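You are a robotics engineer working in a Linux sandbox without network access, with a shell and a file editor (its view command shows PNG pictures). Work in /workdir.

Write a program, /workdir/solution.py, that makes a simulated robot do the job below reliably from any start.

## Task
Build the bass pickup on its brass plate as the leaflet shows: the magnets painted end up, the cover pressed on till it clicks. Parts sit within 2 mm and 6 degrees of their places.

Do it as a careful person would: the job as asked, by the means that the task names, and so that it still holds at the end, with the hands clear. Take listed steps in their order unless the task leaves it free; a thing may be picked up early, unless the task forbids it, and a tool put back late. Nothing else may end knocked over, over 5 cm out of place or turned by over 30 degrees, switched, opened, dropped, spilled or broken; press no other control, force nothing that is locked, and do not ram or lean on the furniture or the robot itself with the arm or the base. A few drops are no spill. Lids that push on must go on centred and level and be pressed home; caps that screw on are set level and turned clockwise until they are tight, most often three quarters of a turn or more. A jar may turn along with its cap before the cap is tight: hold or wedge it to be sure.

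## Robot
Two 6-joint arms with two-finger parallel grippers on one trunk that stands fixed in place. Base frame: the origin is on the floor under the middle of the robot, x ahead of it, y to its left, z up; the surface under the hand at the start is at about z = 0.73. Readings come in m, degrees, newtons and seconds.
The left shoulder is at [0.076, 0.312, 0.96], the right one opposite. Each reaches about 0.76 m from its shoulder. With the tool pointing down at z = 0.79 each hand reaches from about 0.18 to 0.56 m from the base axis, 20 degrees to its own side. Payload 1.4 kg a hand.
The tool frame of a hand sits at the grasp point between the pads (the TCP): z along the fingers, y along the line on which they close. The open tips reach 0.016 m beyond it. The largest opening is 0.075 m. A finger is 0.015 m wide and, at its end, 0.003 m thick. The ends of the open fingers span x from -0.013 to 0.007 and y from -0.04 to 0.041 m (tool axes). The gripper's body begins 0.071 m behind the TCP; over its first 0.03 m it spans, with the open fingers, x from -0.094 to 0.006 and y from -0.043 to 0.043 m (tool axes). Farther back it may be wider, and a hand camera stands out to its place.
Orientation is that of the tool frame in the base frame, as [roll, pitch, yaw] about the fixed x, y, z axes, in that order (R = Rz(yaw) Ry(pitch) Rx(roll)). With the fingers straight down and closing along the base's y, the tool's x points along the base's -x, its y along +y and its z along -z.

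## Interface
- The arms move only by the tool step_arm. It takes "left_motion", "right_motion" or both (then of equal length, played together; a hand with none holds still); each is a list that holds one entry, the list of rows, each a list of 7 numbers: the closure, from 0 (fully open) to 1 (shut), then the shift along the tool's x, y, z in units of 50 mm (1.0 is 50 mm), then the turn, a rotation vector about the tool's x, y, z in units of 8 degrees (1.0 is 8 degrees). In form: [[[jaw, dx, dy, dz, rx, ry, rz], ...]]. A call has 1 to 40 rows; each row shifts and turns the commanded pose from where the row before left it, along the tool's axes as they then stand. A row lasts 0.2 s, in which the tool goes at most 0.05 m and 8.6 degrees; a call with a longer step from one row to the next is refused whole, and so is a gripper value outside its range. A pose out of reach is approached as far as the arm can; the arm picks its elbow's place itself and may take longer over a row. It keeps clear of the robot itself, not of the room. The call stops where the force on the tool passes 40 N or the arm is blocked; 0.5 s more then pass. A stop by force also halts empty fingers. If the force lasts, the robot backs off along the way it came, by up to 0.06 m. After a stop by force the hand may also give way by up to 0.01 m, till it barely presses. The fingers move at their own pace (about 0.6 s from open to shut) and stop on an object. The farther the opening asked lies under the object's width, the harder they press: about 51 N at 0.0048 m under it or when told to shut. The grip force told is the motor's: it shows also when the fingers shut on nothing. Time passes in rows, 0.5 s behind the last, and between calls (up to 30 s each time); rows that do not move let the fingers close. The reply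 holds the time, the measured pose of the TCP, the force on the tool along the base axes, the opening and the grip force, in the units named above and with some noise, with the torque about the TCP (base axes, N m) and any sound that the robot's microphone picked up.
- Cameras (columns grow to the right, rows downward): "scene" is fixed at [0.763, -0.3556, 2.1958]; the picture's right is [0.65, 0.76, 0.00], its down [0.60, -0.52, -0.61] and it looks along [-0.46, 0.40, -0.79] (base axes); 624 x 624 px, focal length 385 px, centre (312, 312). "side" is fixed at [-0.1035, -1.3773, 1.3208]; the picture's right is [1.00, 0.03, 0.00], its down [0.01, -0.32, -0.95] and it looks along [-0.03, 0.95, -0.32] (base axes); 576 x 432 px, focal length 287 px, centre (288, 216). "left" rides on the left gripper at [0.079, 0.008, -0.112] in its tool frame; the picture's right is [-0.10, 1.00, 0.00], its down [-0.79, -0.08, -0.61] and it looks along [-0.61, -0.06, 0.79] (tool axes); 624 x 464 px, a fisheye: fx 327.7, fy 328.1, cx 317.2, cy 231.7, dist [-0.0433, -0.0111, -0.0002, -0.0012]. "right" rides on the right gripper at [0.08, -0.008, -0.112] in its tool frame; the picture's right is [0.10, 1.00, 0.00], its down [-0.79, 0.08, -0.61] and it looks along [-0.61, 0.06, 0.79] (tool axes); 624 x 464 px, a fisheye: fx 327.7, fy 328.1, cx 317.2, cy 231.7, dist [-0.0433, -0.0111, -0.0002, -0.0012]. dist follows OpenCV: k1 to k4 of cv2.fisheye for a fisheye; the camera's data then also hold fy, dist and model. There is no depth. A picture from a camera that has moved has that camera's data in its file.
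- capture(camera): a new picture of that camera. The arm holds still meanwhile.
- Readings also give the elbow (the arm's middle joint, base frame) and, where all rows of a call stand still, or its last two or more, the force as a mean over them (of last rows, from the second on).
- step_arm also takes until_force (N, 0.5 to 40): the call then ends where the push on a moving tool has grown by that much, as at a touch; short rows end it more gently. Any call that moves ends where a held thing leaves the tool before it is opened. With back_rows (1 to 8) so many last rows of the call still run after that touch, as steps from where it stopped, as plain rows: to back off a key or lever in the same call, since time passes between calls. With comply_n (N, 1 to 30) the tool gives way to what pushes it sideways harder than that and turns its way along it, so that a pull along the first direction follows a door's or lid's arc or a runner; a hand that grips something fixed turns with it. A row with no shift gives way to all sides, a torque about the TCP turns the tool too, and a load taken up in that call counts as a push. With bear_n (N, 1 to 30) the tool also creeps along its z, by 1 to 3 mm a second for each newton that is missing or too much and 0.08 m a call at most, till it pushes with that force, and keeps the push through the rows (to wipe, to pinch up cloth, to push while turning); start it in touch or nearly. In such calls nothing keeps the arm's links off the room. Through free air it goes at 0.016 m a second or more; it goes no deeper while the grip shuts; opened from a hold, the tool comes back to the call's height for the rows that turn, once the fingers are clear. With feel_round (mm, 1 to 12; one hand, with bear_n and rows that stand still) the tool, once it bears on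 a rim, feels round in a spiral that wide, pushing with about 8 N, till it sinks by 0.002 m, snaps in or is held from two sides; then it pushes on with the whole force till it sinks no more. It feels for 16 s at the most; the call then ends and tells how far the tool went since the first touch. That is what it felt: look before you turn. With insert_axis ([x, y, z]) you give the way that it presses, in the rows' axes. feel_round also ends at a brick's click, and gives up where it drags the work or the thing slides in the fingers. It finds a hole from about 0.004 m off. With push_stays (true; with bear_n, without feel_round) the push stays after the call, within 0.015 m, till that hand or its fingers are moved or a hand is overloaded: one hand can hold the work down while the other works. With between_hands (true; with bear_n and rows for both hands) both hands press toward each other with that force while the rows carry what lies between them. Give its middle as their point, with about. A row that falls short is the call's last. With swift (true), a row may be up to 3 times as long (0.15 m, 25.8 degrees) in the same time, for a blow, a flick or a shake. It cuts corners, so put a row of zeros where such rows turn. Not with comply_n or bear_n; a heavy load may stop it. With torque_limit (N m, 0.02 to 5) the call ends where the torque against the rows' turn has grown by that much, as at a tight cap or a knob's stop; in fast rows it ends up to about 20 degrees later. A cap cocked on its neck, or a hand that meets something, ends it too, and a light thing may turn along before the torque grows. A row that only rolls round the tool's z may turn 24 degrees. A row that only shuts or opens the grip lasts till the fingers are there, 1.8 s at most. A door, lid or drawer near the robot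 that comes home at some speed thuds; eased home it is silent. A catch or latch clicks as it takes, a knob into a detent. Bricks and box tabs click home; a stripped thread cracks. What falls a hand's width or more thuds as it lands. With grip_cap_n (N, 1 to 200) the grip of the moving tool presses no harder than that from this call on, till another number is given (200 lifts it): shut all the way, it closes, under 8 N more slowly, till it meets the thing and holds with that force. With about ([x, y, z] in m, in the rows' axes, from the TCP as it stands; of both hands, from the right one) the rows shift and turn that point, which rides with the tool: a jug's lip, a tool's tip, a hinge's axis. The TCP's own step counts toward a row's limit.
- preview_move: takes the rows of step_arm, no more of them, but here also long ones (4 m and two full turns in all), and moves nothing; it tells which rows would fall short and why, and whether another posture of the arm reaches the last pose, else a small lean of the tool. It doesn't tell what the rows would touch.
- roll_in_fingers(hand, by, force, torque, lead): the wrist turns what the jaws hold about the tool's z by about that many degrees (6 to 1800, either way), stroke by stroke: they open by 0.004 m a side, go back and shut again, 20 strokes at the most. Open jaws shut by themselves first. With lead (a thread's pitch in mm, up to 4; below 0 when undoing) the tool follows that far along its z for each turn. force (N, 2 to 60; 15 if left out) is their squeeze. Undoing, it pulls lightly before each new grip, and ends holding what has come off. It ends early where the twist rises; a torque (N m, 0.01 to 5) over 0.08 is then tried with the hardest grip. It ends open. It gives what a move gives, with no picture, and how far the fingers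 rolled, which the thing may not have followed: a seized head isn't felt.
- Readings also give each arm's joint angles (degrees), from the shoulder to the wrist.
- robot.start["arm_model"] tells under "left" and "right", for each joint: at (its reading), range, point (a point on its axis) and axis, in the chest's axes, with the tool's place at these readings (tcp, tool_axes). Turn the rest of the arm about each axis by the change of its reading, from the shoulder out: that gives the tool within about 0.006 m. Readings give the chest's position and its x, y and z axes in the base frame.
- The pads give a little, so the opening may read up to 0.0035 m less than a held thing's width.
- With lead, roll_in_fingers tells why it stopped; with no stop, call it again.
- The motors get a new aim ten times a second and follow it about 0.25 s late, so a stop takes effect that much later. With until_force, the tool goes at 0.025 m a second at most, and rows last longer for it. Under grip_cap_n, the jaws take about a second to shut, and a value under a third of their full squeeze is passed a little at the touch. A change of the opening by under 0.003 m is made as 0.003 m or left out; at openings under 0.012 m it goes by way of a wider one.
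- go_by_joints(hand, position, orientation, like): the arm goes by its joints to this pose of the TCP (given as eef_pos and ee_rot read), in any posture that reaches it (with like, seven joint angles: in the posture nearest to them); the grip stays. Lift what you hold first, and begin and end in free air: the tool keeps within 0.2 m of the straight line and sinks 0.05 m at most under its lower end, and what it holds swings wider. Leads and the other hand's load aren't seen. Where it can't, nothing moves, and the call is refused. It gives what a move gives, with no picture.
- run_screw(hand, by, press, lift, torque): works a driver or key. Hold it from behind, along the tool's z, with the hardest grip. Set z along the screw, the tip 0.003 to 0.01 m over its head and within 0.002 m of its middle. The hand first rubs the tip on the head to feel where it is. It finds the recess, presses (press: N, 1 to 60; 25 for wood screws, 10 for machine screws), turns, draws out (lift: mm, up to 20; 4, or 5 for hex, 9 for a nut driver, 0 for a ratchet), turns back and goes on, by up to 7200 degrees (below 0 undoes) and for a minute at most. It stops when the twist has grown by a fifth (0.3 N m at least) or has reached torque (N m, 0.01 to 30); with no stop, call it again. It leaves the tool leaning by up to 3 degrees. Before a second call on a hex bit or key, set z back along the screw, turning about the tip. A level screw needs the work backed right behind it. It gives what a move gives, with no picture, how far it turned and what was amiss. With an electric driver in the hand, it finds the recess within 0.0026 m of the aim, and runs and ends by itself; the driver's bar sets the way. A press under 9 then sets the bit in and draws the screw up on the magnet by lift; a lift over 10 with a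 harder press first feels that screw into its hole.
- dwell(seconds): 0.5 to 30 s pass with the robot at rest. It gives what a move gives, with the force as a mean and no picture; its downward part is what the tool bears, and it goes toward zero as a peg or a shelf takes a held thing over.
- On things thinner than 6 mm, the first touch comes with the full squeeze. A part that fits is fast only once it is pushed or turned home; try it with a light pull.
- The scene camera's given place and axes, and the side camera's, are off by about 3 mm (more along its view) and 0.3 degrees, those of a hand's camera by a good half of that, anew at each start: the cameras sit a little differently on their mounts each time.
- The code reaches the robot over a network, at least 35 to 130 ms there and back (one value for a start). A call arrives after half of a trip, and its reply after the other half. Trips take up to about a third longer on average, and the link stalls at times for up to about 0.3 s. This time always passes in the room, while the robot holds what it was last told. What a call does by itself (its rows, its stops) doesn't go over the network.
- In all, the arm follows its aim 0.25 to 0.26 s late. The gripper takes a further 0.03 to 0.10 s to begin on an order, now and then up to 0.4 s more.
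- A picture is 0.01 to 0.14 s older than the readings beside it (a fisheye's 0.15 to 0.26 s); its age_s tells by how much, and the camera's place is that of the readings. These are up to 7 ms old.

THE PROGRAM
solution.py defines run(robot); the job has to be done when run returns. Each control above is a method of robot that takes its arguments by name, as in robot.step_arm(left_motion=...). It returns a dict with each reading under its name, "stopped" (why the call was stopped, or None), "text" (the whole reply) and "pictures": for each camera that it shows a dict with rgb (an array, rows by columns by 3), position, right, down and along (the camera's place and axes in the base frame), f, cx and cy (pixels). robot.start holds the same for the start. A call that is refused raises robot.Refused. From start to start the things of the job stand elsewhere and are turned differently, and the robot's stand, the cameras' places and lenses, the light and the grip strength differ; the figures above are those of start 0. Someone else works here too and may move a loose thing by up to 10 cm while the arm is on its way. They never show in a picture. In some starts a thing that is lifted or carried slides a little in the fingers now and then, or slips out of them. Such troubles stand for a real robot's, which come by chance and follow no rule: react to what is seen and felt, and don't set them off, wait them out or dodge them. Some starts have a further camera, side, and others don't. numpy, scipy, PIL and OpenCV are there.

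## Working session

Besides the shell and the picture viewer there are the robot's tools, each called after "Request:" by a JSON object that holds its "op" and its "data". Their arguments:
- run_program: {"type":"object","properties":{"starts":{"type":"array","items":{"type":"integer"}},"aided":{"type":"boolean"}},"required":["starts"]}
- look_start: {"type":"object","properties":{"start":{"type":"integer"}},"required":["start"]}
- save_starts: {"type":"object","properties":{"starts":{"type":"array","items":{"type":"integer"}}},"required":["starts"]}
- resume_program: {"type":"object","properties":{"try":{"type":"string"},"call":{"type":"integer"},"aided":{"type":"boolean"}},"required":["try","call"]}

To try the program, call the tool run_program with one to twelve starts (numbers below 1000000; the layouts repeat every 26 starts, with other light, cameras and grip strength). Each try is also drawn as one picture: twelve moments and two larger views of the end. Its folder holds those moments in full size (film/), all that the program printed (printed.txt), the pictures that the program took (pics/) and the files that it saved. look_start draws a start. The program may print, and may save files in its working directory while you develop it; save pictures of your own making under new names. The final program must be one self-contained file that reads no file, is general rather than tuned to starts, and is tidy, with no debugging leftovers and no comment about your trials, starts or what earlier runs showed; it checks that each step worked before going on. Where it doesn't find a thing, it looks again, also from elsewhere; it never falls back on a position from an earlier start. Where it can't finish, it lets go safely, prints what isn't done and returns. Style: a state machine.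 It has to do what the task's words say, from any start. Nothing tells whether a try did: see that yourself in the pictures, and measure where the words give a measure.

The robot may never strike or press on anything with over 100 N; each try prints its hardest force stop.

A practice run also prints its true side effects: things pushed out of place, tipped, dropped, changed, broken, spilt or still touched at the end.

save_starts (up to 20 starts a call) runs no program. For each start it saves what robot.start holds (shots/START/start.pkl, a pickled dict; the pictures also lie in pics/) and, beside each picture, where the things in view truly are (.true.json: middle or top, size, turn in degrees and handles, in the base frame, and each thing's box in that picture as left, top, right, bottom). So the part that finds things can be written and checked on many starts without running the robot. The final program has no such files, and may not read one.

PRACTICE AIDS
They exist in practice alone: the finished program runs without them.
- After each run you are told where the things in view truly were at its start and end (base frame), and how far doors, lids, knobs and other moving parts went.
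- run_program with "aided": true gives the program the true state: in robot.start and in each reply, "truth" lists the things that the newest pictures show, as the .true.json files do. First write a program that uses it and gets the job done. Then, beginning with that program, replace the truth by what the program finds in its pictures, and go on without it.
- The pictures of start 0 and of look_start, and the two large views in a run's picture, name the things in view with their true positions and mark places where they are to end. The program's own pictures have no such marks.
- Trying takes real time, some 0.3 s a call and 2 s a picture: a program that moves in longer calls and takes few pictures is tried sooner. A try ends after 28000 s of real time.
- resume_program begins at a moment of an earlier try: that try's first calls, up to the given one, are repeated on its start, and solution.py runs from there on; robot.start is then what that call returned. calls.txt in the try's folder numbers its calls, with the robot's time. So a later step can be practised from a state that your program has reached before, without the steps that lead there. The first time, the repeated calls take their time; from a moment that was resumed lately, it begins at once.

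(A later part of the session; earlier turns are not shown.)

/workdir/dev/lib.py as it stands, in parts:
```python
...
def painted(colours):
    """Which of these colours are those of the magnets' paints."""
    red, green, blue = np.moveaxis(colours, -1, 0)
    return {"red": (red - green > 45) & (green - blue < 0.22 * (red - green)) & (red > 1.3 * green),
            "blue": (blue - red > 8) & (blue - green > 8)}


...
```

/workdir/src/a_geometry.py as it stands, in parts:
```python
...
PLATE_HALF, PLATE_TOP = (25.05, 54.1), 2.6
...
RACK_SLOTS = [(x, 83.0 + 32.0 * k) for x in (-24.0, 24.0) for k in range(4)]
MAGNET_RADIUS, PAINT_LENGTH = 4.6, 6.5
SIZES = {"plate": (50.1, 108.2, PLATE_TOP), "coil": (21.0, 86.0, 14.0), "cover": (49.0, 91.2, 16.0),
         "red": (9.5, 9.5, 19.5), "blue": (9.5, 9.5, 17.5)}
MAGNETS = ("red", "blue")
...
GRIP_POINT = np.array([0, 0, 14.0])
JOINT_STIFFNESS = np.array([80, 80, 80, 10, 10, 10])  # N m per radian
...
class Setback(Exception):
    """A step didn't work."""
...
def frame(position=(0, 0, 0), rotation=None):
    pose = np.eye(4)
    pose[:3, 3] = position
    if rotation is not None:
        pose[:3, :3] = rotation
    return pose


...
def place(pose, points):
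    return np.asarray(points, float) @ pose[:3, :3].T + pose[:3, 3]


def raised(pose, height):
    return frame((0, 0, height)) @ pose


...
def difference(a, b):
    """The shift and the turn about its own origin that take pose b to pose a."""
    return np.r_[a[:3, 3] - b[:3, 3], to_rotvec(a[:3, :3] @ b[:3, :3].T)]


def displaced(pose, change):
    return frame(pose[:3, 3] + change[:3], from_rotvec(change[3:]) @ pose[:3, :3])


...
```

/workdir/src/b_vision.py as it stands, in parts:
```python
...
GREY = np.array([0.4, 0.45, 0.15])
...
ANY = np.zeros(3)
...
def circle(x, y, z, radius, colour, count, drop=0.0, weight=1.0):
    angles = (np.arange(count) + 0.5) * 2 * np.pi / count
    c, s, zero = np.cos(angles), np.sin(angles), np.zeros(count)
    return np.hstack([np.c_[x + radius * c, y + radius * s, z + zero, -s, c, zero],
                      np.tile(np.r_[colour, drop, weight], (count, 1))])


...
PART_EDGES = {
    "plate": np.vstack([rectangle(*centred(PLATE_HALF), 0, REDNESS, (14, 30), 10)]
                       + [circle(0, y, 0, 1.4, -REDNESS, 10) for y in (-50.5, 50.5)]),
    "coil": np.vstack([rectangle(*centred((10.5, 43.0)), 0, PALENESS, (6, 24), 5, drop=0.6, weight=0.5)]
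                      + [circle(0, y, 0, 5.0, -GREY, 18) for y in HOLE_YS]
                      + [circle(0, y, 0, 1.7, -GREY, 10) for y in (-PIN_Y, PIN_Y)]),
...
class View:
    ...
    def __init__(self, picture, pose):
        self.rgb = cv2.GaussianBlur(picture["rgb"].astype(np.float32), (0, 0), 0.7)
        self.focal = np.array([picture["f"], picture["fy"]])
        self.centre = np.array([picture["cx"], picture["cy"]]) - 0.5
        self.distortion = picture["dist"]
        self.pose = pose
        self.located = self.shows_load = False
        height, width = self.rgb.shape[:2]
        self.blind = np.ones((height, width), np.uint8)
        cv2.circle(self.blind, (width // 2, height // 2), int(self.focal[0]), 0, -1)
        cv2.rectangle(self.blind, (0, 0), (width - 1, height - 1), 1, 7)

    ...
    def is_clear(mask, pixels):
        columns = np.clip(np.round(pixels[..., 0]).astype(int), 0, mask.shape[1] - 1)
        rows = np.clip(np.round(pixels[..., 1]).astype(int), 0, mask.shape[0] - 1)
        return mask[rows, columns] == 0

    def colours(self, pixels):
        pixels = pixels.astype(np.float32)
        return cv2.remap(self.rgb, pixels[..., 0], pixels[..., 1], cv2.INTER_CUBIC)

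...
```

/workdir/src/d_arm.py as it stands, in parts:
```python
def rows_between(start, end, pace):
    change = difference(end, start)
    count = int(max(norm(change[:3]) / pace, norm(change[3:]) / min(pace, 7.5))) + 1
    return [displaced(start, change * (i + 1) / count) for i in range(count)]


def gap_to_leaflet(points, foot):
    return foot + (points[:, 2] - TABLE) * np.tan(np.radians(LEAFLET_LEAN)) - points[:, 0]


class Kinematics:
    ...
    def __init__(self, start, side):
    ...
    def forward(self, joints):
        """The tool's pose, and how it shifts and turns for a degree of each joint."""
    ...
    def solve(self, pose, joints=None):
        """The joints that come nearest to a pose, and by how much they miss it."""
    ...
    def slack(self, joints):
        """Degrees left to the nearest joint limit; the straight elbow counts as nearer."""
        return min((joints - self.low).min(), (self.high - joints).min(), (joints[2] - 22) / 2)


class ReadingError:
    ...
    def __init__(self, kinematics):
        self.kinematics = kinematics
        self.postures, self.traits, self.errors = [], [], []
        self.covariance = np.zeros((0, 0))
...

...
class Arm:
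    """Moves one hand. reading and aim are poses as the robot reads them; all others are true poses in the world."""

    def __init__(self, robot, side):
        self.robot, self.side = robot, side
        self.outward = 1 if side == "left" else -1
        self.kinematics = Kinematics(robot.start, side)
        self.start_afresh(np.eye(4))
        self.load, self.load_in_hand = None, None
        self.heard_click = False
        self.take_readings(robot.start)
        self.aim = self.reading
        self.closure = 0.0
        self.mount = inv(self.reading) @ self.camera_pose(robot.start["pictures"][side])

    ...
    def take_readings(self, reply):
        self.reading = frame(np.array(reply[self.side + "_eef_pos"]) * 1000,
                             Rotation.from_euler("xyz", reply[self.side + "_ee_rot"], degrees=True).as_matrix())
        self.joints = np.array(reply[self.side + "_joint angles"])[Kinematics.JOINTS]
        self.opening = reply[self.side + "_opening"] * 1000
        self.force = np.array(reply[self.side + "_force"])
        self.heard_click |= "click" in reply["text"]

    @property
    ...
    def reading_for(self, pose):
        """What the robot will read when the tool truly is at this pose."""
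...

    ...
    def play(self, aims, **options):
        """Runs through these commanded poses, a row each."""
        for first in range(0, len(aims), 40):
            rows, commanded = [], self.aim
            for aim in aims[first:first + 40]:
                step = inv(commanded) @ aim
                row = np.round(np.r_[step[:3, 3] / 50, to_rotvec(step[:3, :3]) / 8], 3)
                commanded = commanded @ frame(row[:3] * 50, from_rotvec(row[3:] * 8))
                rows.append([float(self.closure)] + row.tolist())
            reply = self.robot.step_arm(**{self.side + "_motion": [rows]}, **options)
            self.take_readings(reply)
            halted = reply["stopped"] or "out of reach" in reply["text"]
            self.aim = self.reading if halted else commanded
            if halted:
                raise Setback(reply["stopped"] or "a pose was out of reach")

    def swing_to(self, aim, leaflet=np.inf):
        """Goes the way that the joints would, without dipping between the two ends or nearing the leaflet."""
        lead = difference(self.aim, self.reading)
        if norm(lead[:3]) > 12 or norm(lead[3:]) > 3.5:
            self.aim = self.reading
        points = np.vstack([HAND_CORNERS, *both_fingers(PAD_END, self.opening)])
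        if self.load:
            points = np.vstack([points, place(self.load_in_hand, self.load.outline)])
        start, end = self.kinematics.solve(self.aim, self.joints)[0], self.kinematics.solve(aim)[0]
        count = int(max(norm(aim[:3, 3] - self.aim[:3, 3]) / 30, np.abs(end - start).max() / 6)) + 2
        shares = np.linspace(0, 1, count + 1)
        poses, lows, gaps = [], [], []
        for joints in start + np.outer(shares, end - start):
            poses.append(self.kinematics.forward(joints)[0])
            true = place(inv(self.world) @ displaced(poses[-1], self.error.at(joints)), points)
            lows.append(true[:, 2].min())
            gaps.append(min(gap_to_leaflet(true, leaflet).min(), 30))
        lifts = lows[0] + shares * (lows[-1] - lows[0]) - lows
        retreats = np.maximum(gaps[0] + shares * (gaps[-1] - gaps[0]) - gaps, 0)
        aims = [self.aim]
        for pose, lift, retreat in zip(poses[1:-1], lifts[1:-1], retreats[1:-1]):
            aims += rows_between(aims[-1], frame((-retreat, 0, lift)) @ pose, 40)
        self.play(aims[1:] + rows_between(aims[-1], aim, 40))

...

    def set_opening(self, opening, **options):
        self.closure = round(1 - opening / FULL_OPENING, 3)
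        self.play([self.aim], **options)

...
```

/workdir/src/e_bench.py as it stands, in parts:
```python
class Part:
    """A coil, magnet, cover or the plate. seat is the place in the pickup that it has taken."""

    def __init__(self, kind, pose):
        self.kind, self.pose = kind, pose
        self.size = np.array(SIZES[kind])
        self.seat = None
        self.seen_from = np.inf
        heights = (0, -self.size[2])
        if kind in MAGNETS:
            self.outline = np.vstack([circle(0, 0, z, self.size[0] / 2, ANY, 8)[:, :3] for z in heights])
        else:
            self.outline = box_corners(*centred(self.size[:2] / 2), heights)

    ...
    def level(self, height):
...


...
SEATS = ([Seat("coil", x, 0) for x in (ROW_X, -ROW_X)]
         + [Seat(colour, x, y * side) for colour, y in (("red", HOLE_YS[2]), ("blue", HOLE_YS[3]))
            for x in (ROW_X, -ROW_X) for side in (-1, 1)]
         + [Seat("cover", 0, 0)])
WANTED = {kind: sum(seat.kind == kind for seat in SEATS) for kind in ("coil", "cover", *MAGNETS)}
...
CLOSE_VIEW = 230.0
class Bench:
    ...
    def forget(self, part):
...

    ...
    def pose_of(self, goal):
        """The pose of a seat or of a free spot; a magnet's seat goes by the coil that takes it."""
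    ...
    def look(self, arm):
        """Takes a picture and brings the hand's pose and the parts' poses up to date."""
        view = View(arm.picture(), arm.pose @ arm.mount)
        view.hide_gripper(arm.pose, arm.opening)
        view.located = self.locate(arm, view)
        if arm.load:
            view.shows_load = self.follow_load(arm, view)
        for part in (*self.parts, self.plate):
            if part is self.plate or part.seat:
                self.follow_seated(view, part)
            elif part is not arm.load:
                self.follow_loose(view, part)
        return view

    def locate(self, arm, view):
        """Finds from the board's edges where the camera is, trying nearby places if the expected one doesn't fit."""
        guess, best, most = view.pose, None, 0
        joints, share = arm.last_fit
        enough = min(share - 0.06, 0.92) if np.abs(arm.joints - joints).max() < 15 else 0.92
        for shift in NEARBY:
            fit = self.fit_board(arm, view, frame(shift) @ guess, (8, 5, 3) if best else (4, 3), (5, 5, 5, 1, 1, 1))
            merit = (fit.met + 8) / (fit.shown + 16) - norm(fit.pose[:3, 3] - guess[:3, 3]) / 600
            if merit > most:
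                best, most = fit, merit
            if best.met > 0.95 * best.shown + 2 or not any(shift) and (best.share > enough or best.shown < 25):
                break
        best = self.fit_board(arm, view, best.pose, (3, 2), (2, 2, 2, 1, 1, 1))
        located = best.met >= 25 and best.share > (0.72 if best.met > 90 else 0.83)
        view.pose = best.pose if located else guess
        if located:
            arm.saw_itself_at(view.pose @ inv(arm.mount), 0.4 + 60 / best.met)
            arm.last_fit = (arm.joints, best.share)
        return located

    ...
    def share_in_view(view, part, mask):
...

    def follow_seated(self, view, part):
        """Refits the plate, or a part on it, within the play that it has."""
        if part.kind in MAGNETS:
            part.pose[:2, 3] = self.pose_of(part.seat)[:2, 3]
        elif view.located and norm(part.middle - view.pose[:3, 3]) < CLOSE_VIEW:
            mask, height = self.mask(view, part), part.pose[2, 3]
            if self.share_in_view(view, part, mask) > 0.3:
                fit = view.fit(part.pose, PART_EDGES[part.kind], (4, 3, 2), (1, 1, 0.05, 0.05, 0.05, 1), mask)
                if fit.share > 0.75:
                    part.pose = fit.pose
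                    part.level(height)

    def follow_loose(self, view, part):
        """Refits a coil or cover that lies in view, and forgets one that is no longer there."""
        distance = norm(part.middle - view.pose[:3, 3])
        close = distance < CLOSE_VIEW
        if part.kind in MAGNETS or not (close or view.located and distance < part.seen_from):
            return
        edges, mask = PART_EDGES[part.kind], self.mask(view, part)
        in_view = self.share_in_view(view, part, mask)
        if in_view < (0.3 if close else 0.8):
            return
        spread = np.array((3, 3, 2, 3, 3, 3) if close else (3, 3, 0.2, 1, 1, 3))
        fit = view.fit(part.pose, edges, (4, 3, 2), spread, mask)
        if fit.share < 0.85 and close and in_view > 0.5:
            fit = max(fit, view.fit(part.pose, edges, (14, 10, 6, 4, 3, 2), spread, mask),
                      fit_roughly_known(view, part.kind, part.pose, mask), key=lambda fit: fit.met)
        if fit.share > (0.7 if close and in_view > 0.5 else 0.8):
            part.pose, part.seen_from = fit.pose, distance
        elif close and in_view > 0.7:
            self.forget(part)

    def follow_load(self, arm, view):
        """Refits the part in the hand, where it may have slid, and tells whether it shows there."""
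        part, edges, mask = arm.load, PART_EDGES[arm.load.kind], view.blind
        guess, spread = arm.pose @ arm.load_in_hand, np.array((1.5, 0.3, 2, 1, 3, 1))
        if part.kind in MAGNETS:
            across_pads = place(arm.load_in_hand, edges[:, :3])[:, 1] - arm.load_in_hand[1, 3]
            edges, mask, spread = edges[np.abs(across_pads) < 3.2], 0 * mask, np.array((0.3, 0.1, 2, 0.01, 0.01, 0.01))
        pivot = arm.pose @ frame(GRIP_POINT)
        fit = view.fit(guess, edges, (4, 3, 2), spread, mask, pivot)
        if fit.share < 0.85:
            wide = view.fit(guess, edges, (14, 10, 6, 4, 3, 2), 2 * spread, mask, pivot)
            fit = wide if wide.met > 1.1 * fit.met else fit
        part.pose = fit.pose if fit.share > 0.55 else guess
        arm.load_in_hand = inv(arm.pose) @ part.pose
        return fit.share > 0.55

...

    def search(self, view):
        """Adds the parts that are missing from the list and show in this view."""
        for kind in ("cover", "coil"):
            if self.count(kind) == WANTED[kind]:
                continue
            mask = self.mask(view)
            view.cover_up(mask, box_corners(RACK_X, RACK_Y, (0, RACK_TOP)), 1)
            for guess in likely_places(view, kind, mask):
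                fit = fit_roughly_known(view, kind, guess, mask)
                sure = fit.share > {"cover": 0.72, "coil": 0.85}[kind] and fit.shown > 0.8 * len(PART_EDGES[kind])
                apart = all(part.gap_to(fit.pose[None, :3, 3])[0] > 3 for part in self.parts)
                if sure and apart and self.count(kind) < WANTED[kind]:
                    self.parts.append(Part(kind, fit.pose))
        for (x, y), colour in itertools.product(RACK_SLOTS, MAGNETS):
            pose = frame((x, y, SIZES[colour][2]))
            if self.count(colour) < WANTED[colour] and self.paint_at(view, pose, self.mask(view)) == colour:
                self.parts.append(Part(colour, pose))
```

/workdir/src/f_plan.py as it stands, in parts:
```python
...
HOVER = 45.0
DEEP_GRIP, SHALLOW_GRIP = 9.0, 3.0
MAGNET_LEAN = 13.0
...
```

View /tmp/p.png

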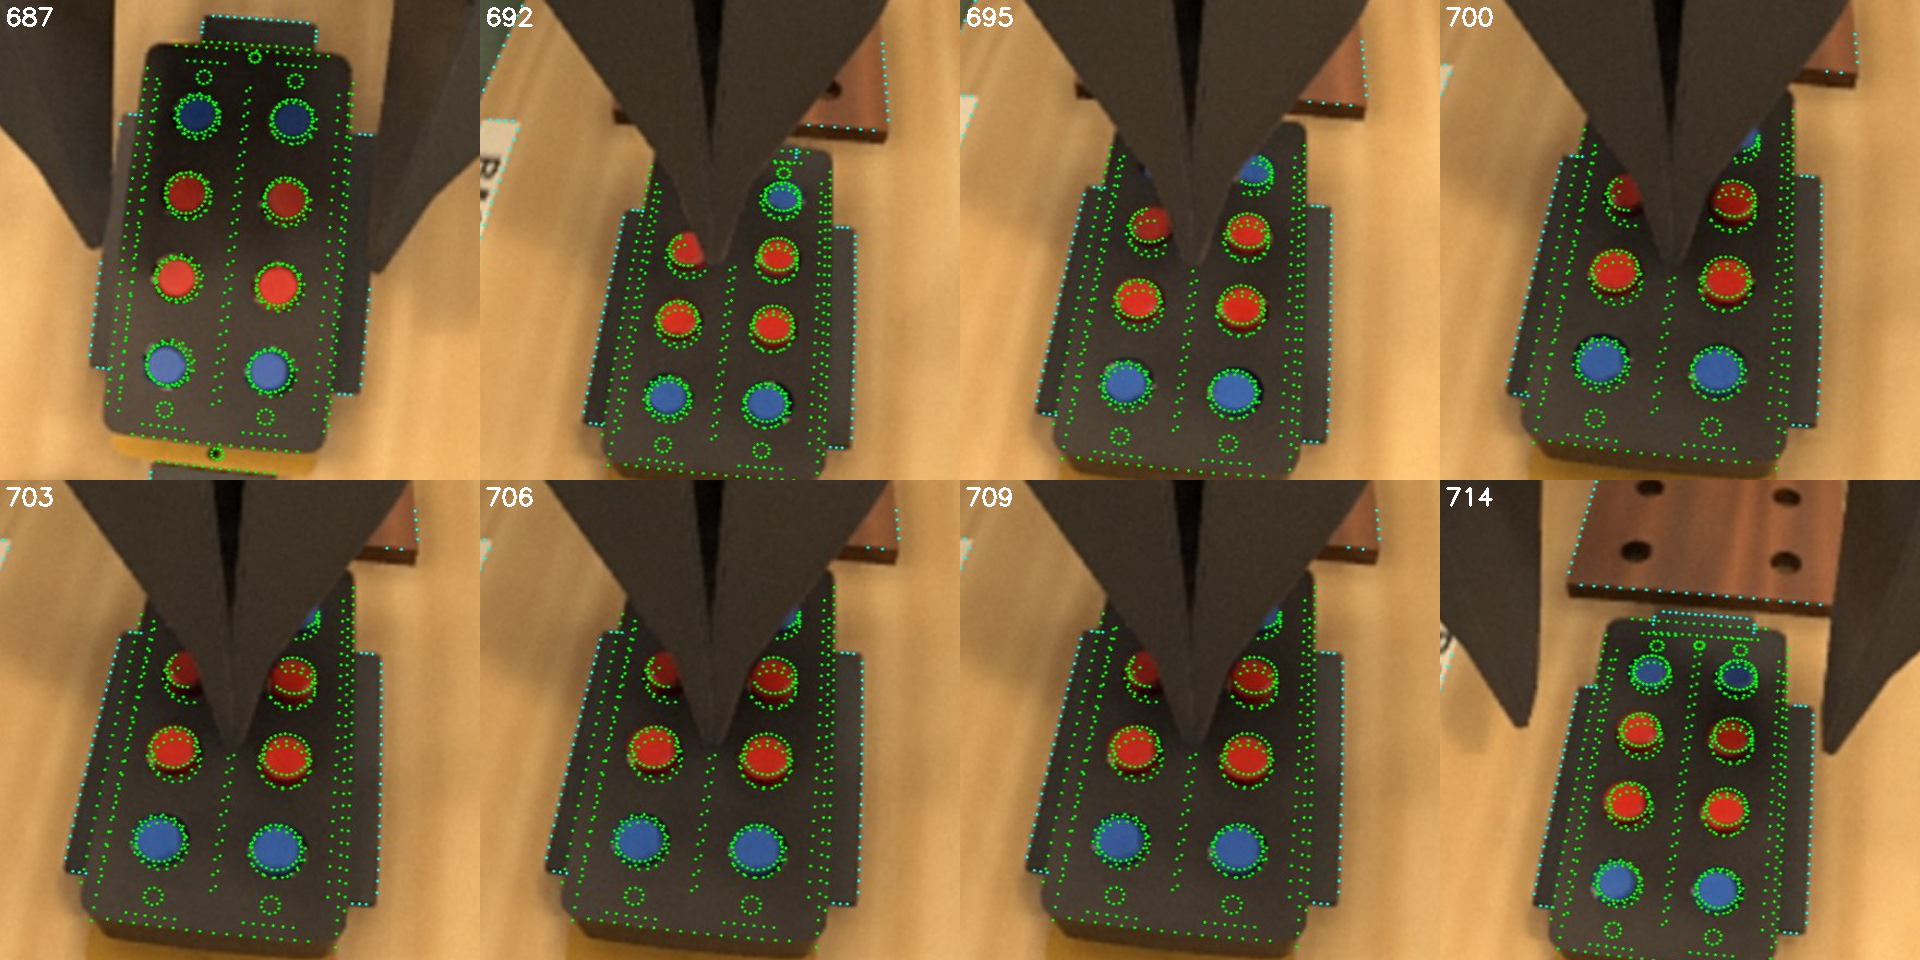

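```bash
cd /workdir; cp -r src /tmp/src_015; python3 - <<'E'
import re
def sub(path, old, new):
    s=open(path).read(); assert s.count(old)==1,(path,old[:60],s.count(old)); open(path,'w').write(s.replace(old,new))
def between(path, a, b, new):
    s=open(path).read(); i=s.index(a); j=s.index(b,i) if b else len(s); open(path,'w').write(s[:i]+new+s[j:])

A='src/a_geometry.py'
between(A,'def rows_between','def gap_to_leaflet','''def rows_through(poses, pace):
    """Steps of at most this length that lead from the first pose through the others."""
    rows = []
    for start, end in zip(poses, poses[1:]):
        change = difference(end, start)
        count = int(max(norm(change[:3]) / pace, norm(change[3:]) / min(pace, 7.5))) + 1
        rows += [displaced(start, change * (i + 1) / count) for i in range(count)]
    return rows


''')
D='src/d_arm.py'
sub(D,'(joints[2] - 22) / 2','(joints[2] - 32) / 2')
sub(D,'''    """Moves one hand. reading and aim are poses as the robot reads them; all others are true poses in the world."""
''','''    """Moves one hand. reading and aim are poses as the robot reads them; all others are true poses in the world.

    The soft joints come to rest off their aim. leads holds by how much, for the last free descents.
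    """
''')
sub(D,'''        self.heard_click = False
''','''        self.heard_click, self.leads = False, []
''')
sub(D,'''        self.heard_click |= "click" in reply["text"]
''','''        sounds = " ".join(line for line in reply["text"].splitlines() if "heard" in line)
        self.heard_click |= "click" in sounds or "snap" in sounds
''')
sub(D,'''            self.aim = self.reading if halted else commanded
            if halted:
                raise Setback(reply["stopped"] or "a pose was out of reach")
''','''            self.aim = commanded
            if halted:
                self.aim, self.leads = self.reading, []
                raise Setback(reply["stopped"] or "a pose was out of reach")
''')
sub(D,'''        lead = difference(self.aim, self.reading)
        if norm''','''        lead, self.leads = difference(self.aim, self.reading), []
        if norm''')
between(D,'        aims = [self.aim]\n        for pose, lift','    def set_opening','''        way = [frame((-retreat, 0, lift)) @ pose for pose, lift, retreat in zip(poses, lifts, retreats)]
        self.aim_at(*way[1:-1], aim, pace=40)

    def aim_at(self, *aims, pace):
        self.play(rows_through([self.aim, *aims], pace))

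    def go(self, pose, pace):
        """Moves by as much as a pose is away. Friction or a touch may keep the tool short of it."""
        self.aim_at(displaced(self.aim, difference(self.reading_for(pose), self.reading)), pace=pace)

    def note_lead(self):
        self.leads.append(difference(self.aim, self.reading))

    def aim_for(self, pose, force=np.zeros(3)):
        """The aim with which a descent ends at this pose, with the fingertips pushing by this force."""
        lead = np.mean(self.leads[-3:], 0) if self.leads else difference(self.aim, self.reading)
        joints = self.kinematics.solve(displaced(self.reading_for(pose), lead), self.joints)[0]
        tool, jacobian = self.kinematics.forward(joints)
        torques = jacobian.T @ np.r_[np.degrees(force), np.cross(tool[:3, :3] @ GRIP_POINT, force)] / 1000
        return self.kinematics.forward(joints + np.degrees(torques / JOINT_STIFFNESS))[0]

    def descend(self, pose, height, aside=0.0):
        """Comes straight down to a pose from this height above it.

        A loop comes first, to the robot's side by at least aside. It takes up the friction and
        the play of the joints the same way each time, so that one descent predicts the next.
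        """
        aim = self.aim_for(pose)
        over = raised(aim, height)
        sideways = np.cross(Z, aim[:3, 3] - self.kinematics.points[0])
        beside = frame(-np.copysign(8, sideways[0]) * sideways / norm(sideways) - aside * X) @ over
        clear = raised(self.aim, max(over[2, 3] + 6 - self.aim[2, 3], 0))
        loop = [self.aim, clear, raised(beside, 10), beside, over, over]
        self.play(rows_through(loop, 9) + rows_through([over, aim], 3))

''')

E='src/e_bench.py'
between(E,'        if arm.load:\n            view.shows_load','        for part in (*self.parts','''        if arm.load:
            self.follow_load(arm, view)
''')
sub(E,'''        view.pose = best.pose if located else guess
''','''        view.pose, view.misses_board = best.pose if located else guess, best.shown > 80 and best.share < 0.6
''')
between(E,'    def follow_seated','    def follow_loose','''    def follow_seated(self, view, part):
        """Refits the plate, or a coil on it, within the play that it has."""
        if part.kind in (*MAGNETS, "cover"):
            part.pose[:2, 3] = self.pose_of(part.seat)[:2, 3]
        elif view.located and norm(part.middle - view.pose[:3, 3]) < CLOSE_VIEW:
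            mask, home = self.mask(view, part), self.pose_of(part.seat) if part.seat else frame((0, 0, PLATE_TOP))
            if self.share_in_view(view, part, mask) > 0.3:
                fit = view.fit(part.pose, PART_EDGES[part.kind], (3, 2, 2), (1, 1, 0.05, 0.05, 0.05, 1), mask)
                if fit.share > 0.75 and np.abs(fit.pose[:2, 3] - home[:2, 3]).max() < 1.6:
                    part.pose = fit.pose
                    part.level(home[2, 3])

''')
sub(E,'''"""Refits the part in the hand, where it may have slid, and tells whether it shows there."""''','''"""Refits the part in the hand, where it may have slid. Of a magnet only a clear slide shows."""''')
between(E,'        part.pose = fit.pose if fit.share > 0.55','    def search','''        slid = part.kind not in MAGNETS or norm(fit.pose[:3, 3] - guess[:3, 3]) > 1.8
        part.pose = fit.pose if slid and fit.share > 0.55 else guess
        arm.load_in_hand = inv(arm.pose) @ part.pose

    @staticmethod
    def paint_at(view, pose, mask):
        """The paint on a standing magnet's top face or just below it: "red", "blue", None or "hidden"."""
        top = np.vstack([circle(0, 0, -1, radius, ANY, 8)[:, :3] for radius in (1.5, 3)])
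        band = circle(0, 0, -2, MAGNET_RADIUS, ANY, 24)[:, :3]
        band = band[np.argsort(band @ place(inv(pose), view.pose[:3, 3]))[-6:]]
        verdict = "hidden"
        for points in (top, band):
            pixels = view.pixels(place(pose, points))
            if view.is_clear(mask, pixels).mean() > 0.9:
                paints = painted(view.colours(pixels[None]))
                verdict = next((colour for colour, has in paints.items() if has.mean() > 0.5), None)
                if verdict:
                    break
        return verdict

    def confirm_standing(self, view, magnet):
        """Refits a standing magnet, or forgets it if its painted end isn't there."""
        paint = self.paint_at(view, magnet.pose, view.blind)
        fit = view.fit(magnet.pose, PART_EDGES[magnet.kind], (6, 4, 3, 2), (1.5, 1.5, 0.01, 0.01, 0.01, 0.01))
        if fit.share > 0.7 and fit.met > 12 and self.paint_at(view, fit.pose, view.blind) in (magnet.kind, "hidden"):
            magnet.pose = fit.pose
        elif paint not in (magnet.kind, "hidden"):
            self.forget(magnet)

    def confirm_inserted(self, view, magnet, seat):
        """Finds how high a magnet stands in its hole, or forgets it if the hole shows dark and empty."""
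        home = self.pose_of(seat)
        fits = []
        for rise in (0, 3, 6, 9, 12):
            edges = PART_EDGES[magnet.kind].copy()
            edges[:, 9] = min(magnet.size[2] - SIZES["coil"][2] + rise, PAINT_LENGTH)
            fits.append(view.fit(raised(home, rise), edges, (3, 2, 2), (0.4, 0.4, 0.3 + (rise > 0), 0.01, 0.01, 0.01)))
        best = max(fits, key=lambda fit: fit.met)
        magnet.pose = best.pose if best.share > 0.7 and best.met > fits[0].met + 7 else home
        top = view.colours(view.pixels(place(magnet.pose, circle(0, 0, -1, 2.5, ANY, 8)[:, :3]))[None])
        if not self.paint_at(view, magnet.pose, view.blind) and np.median(top @ GREY) < 70:
            self.forget(magnet)

''')
between(E,'        for (x, y), colour in itertools','\n\n\n','''        places = [(colour, frame((x, y, SIZES[colour][2])), None) for x, y in RACK_SLOTS for colour in MAGNETS]
        places += [(seat.kind, self.pose_of(seat), seat) for seat in SEATS if seat.kind in MAGNETS]
        for colour, pose, seat in places:
            magnet = Part(colour, pose, seat)
            mask = self.mask(view, magnet if seat else None)
            free = all(norm(part.pose[:2, 3] - pose[:2, 3]) > 5 for part in self.parts if part.kind in MAGNETS)
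            if free and self.count(colour) < WANTED[colour] and self.paint_at(view, pose, mask) == colour:
                self.parts.append(magnet)''')
sub(E,'''    def __init__(self, kind, pose):
        self.kind, self.pose = kind, pose
        self.size = np.array(SIZES[kind])
        self.seat = None
''','''    def __init__(self, kind, pose, seat=None):
        self.kind, self.pose, self.seat = kind, pose, seat
        self.size = np.array(SIZES[kind])
''')
sub('src/b_vision.py','self.located = self.shows_load = False','self.located = self.misses_board = False')
sub('src/f_plan.py','DEEP_GRIP, SHALLOW_GRIP = 9.0, 3.0','DEEP_GRIP, SHALLOW_GRIP = 8.5, 3.0')
E
tail -c 300 src/e_bench.py | cat -A | tail -5; cat dev/sim.py
```

```text
            pose = frame((x, y, SIZES[colour][2]))$
            if self.count(colour) < WANTED[colour] and self.paint_at(view, pose, self.mask(view)) == colour:$
                self.parts.append(Part(colour, pose))$
$
$
import sys,pickle,json,time; sys.path.insert(0,'/workdir/dev')
from lib import *
np.set_printoptions(precision=1,suppress=True,linewidth=200)
class R: pass
def setup(s):
    r=R(); r.start=pickle.load(open(f'/workdir/shots/{s}/start.pkl','rb'))
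    T={}
    import glob
    for f in glob.glob(f'/workdir/shots/{s}/pics/*.true.json'):
        for t in json.load(open(f))['things']: T[(t['name'],tuple(t['centre']))]=t
    T=list(T.values())
    C={(550,-50):(0,20),(500,0):(1,18,25),(500,-50):(2,8,19),(500,-100):(3,9,10,13,21),(500,50):(4,12,23,24),(500,100):(5,),(550,50):(6,14),(550,100):(7,),(550,0):(11,15,16,17,22)}
    c=[k for k,v in C.items() if s%26 in v][0]
    arms=[Arm(r,x) for x in ('right','left')]
    for a in arms: a.world=frame((*c,739))
    b=Bench(); b.leaflet=165
    for t in T:
        for kind in ('coil','cover'):
            if kind in t['name']:
                m=np.array(t['centre'])*1000-(*c,739); yaw=t['yaw']+90
                o=np.abs(m[:2])-BOARD_HALF; k=o.argmax(); n=np.zeros(3); n[k]=np.sign(m[k])
                Rm=turn(np.cross(Z,n),t['tilt'])@turn(Z,yaw)
                b.parts.append(Part(kind,frame(m,Rm)@frame((0,0,SIZES[kind][2]/2))))
    for (x,y),col in zip(RACK_SLOTS,'blue red red blue red blue blue red'.split()): b.parts.append(Part(col,frame((x,y,SIZES[col][2]))))
    return arms,b,c
def desc(m,b):
    if m is None: return 'NONE'
    g=b.pose_of(m.goal)
    return ('' if isinstance(m.goal,Seat) else 'STAGE:')+f"{m.arm.side[0]}p{m.pitch:.0f}"+('' if not m.lean else '+' if m.lean<0 else '-')+(f"r{norm(difference(m.pick,m.hold)[3:]):.0f}" if norm(m.pick-m.hold)>1e-6 else '')+f"s{m.arm.slack(m.part.pose@m.pick):.0f}/{m.arm.slack(g@flat(0,0,0,m.spin)@m.hold):.0f}"
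if __name__=='__main__':
  for s in map(int,sys.argv[1:]):
    arms,b,c=setup(s); P=Planner(arms,b); out=[]; t0=time.time()
    for seat in SEATS:
        ps=[p for p in b.parts if p.kind==seat.kind and not p.seat]
        if not ps: out.append('-'); b.parts.append(Part(seat.kind,b.pose_of(seat))); b.parts[-1].seat=seat; continue
        m=P.plan_for(seat); out.append(desc(m,b))
        if m and not isinstance(m.goal,Seat):
            m.part.pose=m.goal; m=P.plan_for(seat); out.append(desc(m,b))
        p=m.part if m else ps[0]
        p.pose=b.pose_of(seat); p.seat=seat
    a,g=P.press(b.parts[[p.kind for p in b.parts].index('cover')])
    out.append('press:%s p%.0f y%.0f'%(a.side[0],np.degrees(np.arcsin(-g[2,0])),yaw_of(g)) if a else 'NOPRESS')
    a,g=P.viewpoint(np.array([0,0,18.]),60,(20,10,30,0))
    out.append('insp:%s p%.0f y%.0f'%(a.side[0],np.degrees(np.arcsin(-g[2,0])),yaw_of(g)) if a else 'NOINSP')
    print(s,c,*out,f'{time.time()-t0:.0f}s',flush=True)Traceback (most recent call last):
  File "<stdin>", line 8, in <module>
  File "<stdin>", line 5, in between
ValueError: substring not found
```

```bash
cd /workdir && wc -l src/* dev/*.py && grep -n "^def \|^class " src/* && cat dev/build.sh
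```

```text
   131 src/a_geometry.py
   186 src/b_vision.py
    88 src/c_search.py
   254 src/d_arm.py
   239 src/e_bench.py
   181 src/f_plan.py
   397 src/g_job.py
    70 dev/ba.py
    20 dev/ba2.py
    65 dev/ba3.py
    30 dev/base.py
    27 dev/e2.py
    31 dev/e3.py
     9 dev/e4.py
    97 dev/hooks.py
    27 dev/j1.py
    30 dev/j10.py
    15 dev/j2.py
    19 dev/j3.py
    10 dev/j4.py
    17 dev/j5.py
    20 dev/j6.py
    19 dev/j7.py
    15 dev/j8.py
    28 dev/j9.py
    12 dev/k1.py
    13 dev/k2.py
    48 dev/k3.py
     8 dev/k4.py
    10 dev/k5.py
    49 dev/kin.py
  1476 dev/lib.py
     8 dev/m.py
    15 dev/ml.py
    12 dev/mont.py
    17 dev/mv.py
     6 dev/ov.py
     2 dev/r1.py
    25 dev/r2.py
    35 dev/r3.py
    25 dev/r4.py
    28 dev/r5.py
    16 dev/r6.py
    20 dev/rl.py
    45 dev/sim.py
    15 dev/t1.py
    27 dev/t10.py
    22 dev/t11.py
     8 dev/t2.py
    17 dev/t3.py
    13 dev/t4.py
    21 dev/t5.py
    46 dev/t6.py
     8 dev/t7.py
    11 dev/t8.py
    12 dev/t9.py
    14 dev/tab.py
    19 dev/vis0.py
     8 dev/z.py
  4136 total
src/a_geometry.py:51:class Setback(Exception):
src/a_geometry.py:55:def turn(axis, degrees):
src/a_geometry.py:63:def frame(position=(0, 0, 0), rotation=None):
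src/a_geometry.py:71:def flat(x, y, z, yaw=0.0):
src/a_geometry.py:75:def place(pose, points):
src/a_geometry.py:79:def raised(pose, height):
src/a_geometry.py:83:def from_rotvec(degrees):
src/a_geometry.py:88:def to_rotvec(rotation):
src/a_geometry.py:92:def turned_about(pose, point, rotation):
src/a_geometry.py:96:def difference(a, b):
src/a_geometry.py:101:def displaced(pose, change):
src/a_geometry.py:105:def yaw_of(pose):
src/a_geometry.py:109:def tilt_of(pose):
src/a_geometry.py:113:def wrapped(angle, period=360.0):
src/a_geometry.py:117:def hand_axes(yaw, pitch=0.0, roll=0.0):
src/a_geometry.py:122:def both_fingers(points, opening):
src/a_geometry.py:128:def box_corners(xs, ys, zs):
src/b_vision.py:14:def line(a, b, colour, count, drop=0.0, weight=1.0):
src/b_vision.py:20:def rectangle(xs, ys, z, colour, counts, margin=1.5, drop=0.0, weight=1.0, without=None):
src/b_vision.py:28:def circle(x, y, z, radius, colour, count, drop=0.0, weight=1.0):
src/b_vision.py:35:def centred(half):
src/b_vision.py:61:def finger_edges(opening):
src/b_vision.py:69:class Fit:
src/b_vision.py:77:class View:
src/c_search.py:1:def find_board(view):
src/c_search.py:26:def likely_places(view, kind, mask):
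src/c_search.py:56:def fit_roughly_known(view, kind, guess, mask):
src/c_search.py:73:def painted(colours):
src/c_search.py:80:def leaflet_foot(view, mask):
src/d_arm.py:1:def rows_between(start, end, pace):
src/d_arm.py:7:def gap_to_leaflet(points, foot):
src/d_arm.py:11:class Kinematics:
src/d_arm.py:59:class ReadingError:
src/d_arm.py:97:class Arm:
src/e_bench.py:1:class Part:
src/e_bench.py:29:def gap_to_box(points, half):
src/e_bench.py:34:class Seat:
src/e_bench.py:53:class Bench:
src/f_plan.py:1:def finger_points():
src/f_plan.py:19:def hand_points(tool, opening):
src/f_plan.py:23:def grip_at(yaw, pitch, depth, offset=0.0):
src/f_plan.py:31:def depth_of(grip):
src/f_plan.py:35:class Move:
src/f_plan.py:48:class Planner:
src/g_job.py:10:def between_pads(in_hand, hold):
src/g_job.py:18:class Job:
src/g_job.py:396:def run(robot):
#!/bin/bash
cd /workdir; cat src/*.py > dev/lib.py
if [ -z "$1" ]; then cp dev/lib.py solution.py; else cat dev/lib.py dev/hooks.py $1 > solution.py; fi
python3 -m py_compile solution.py
```

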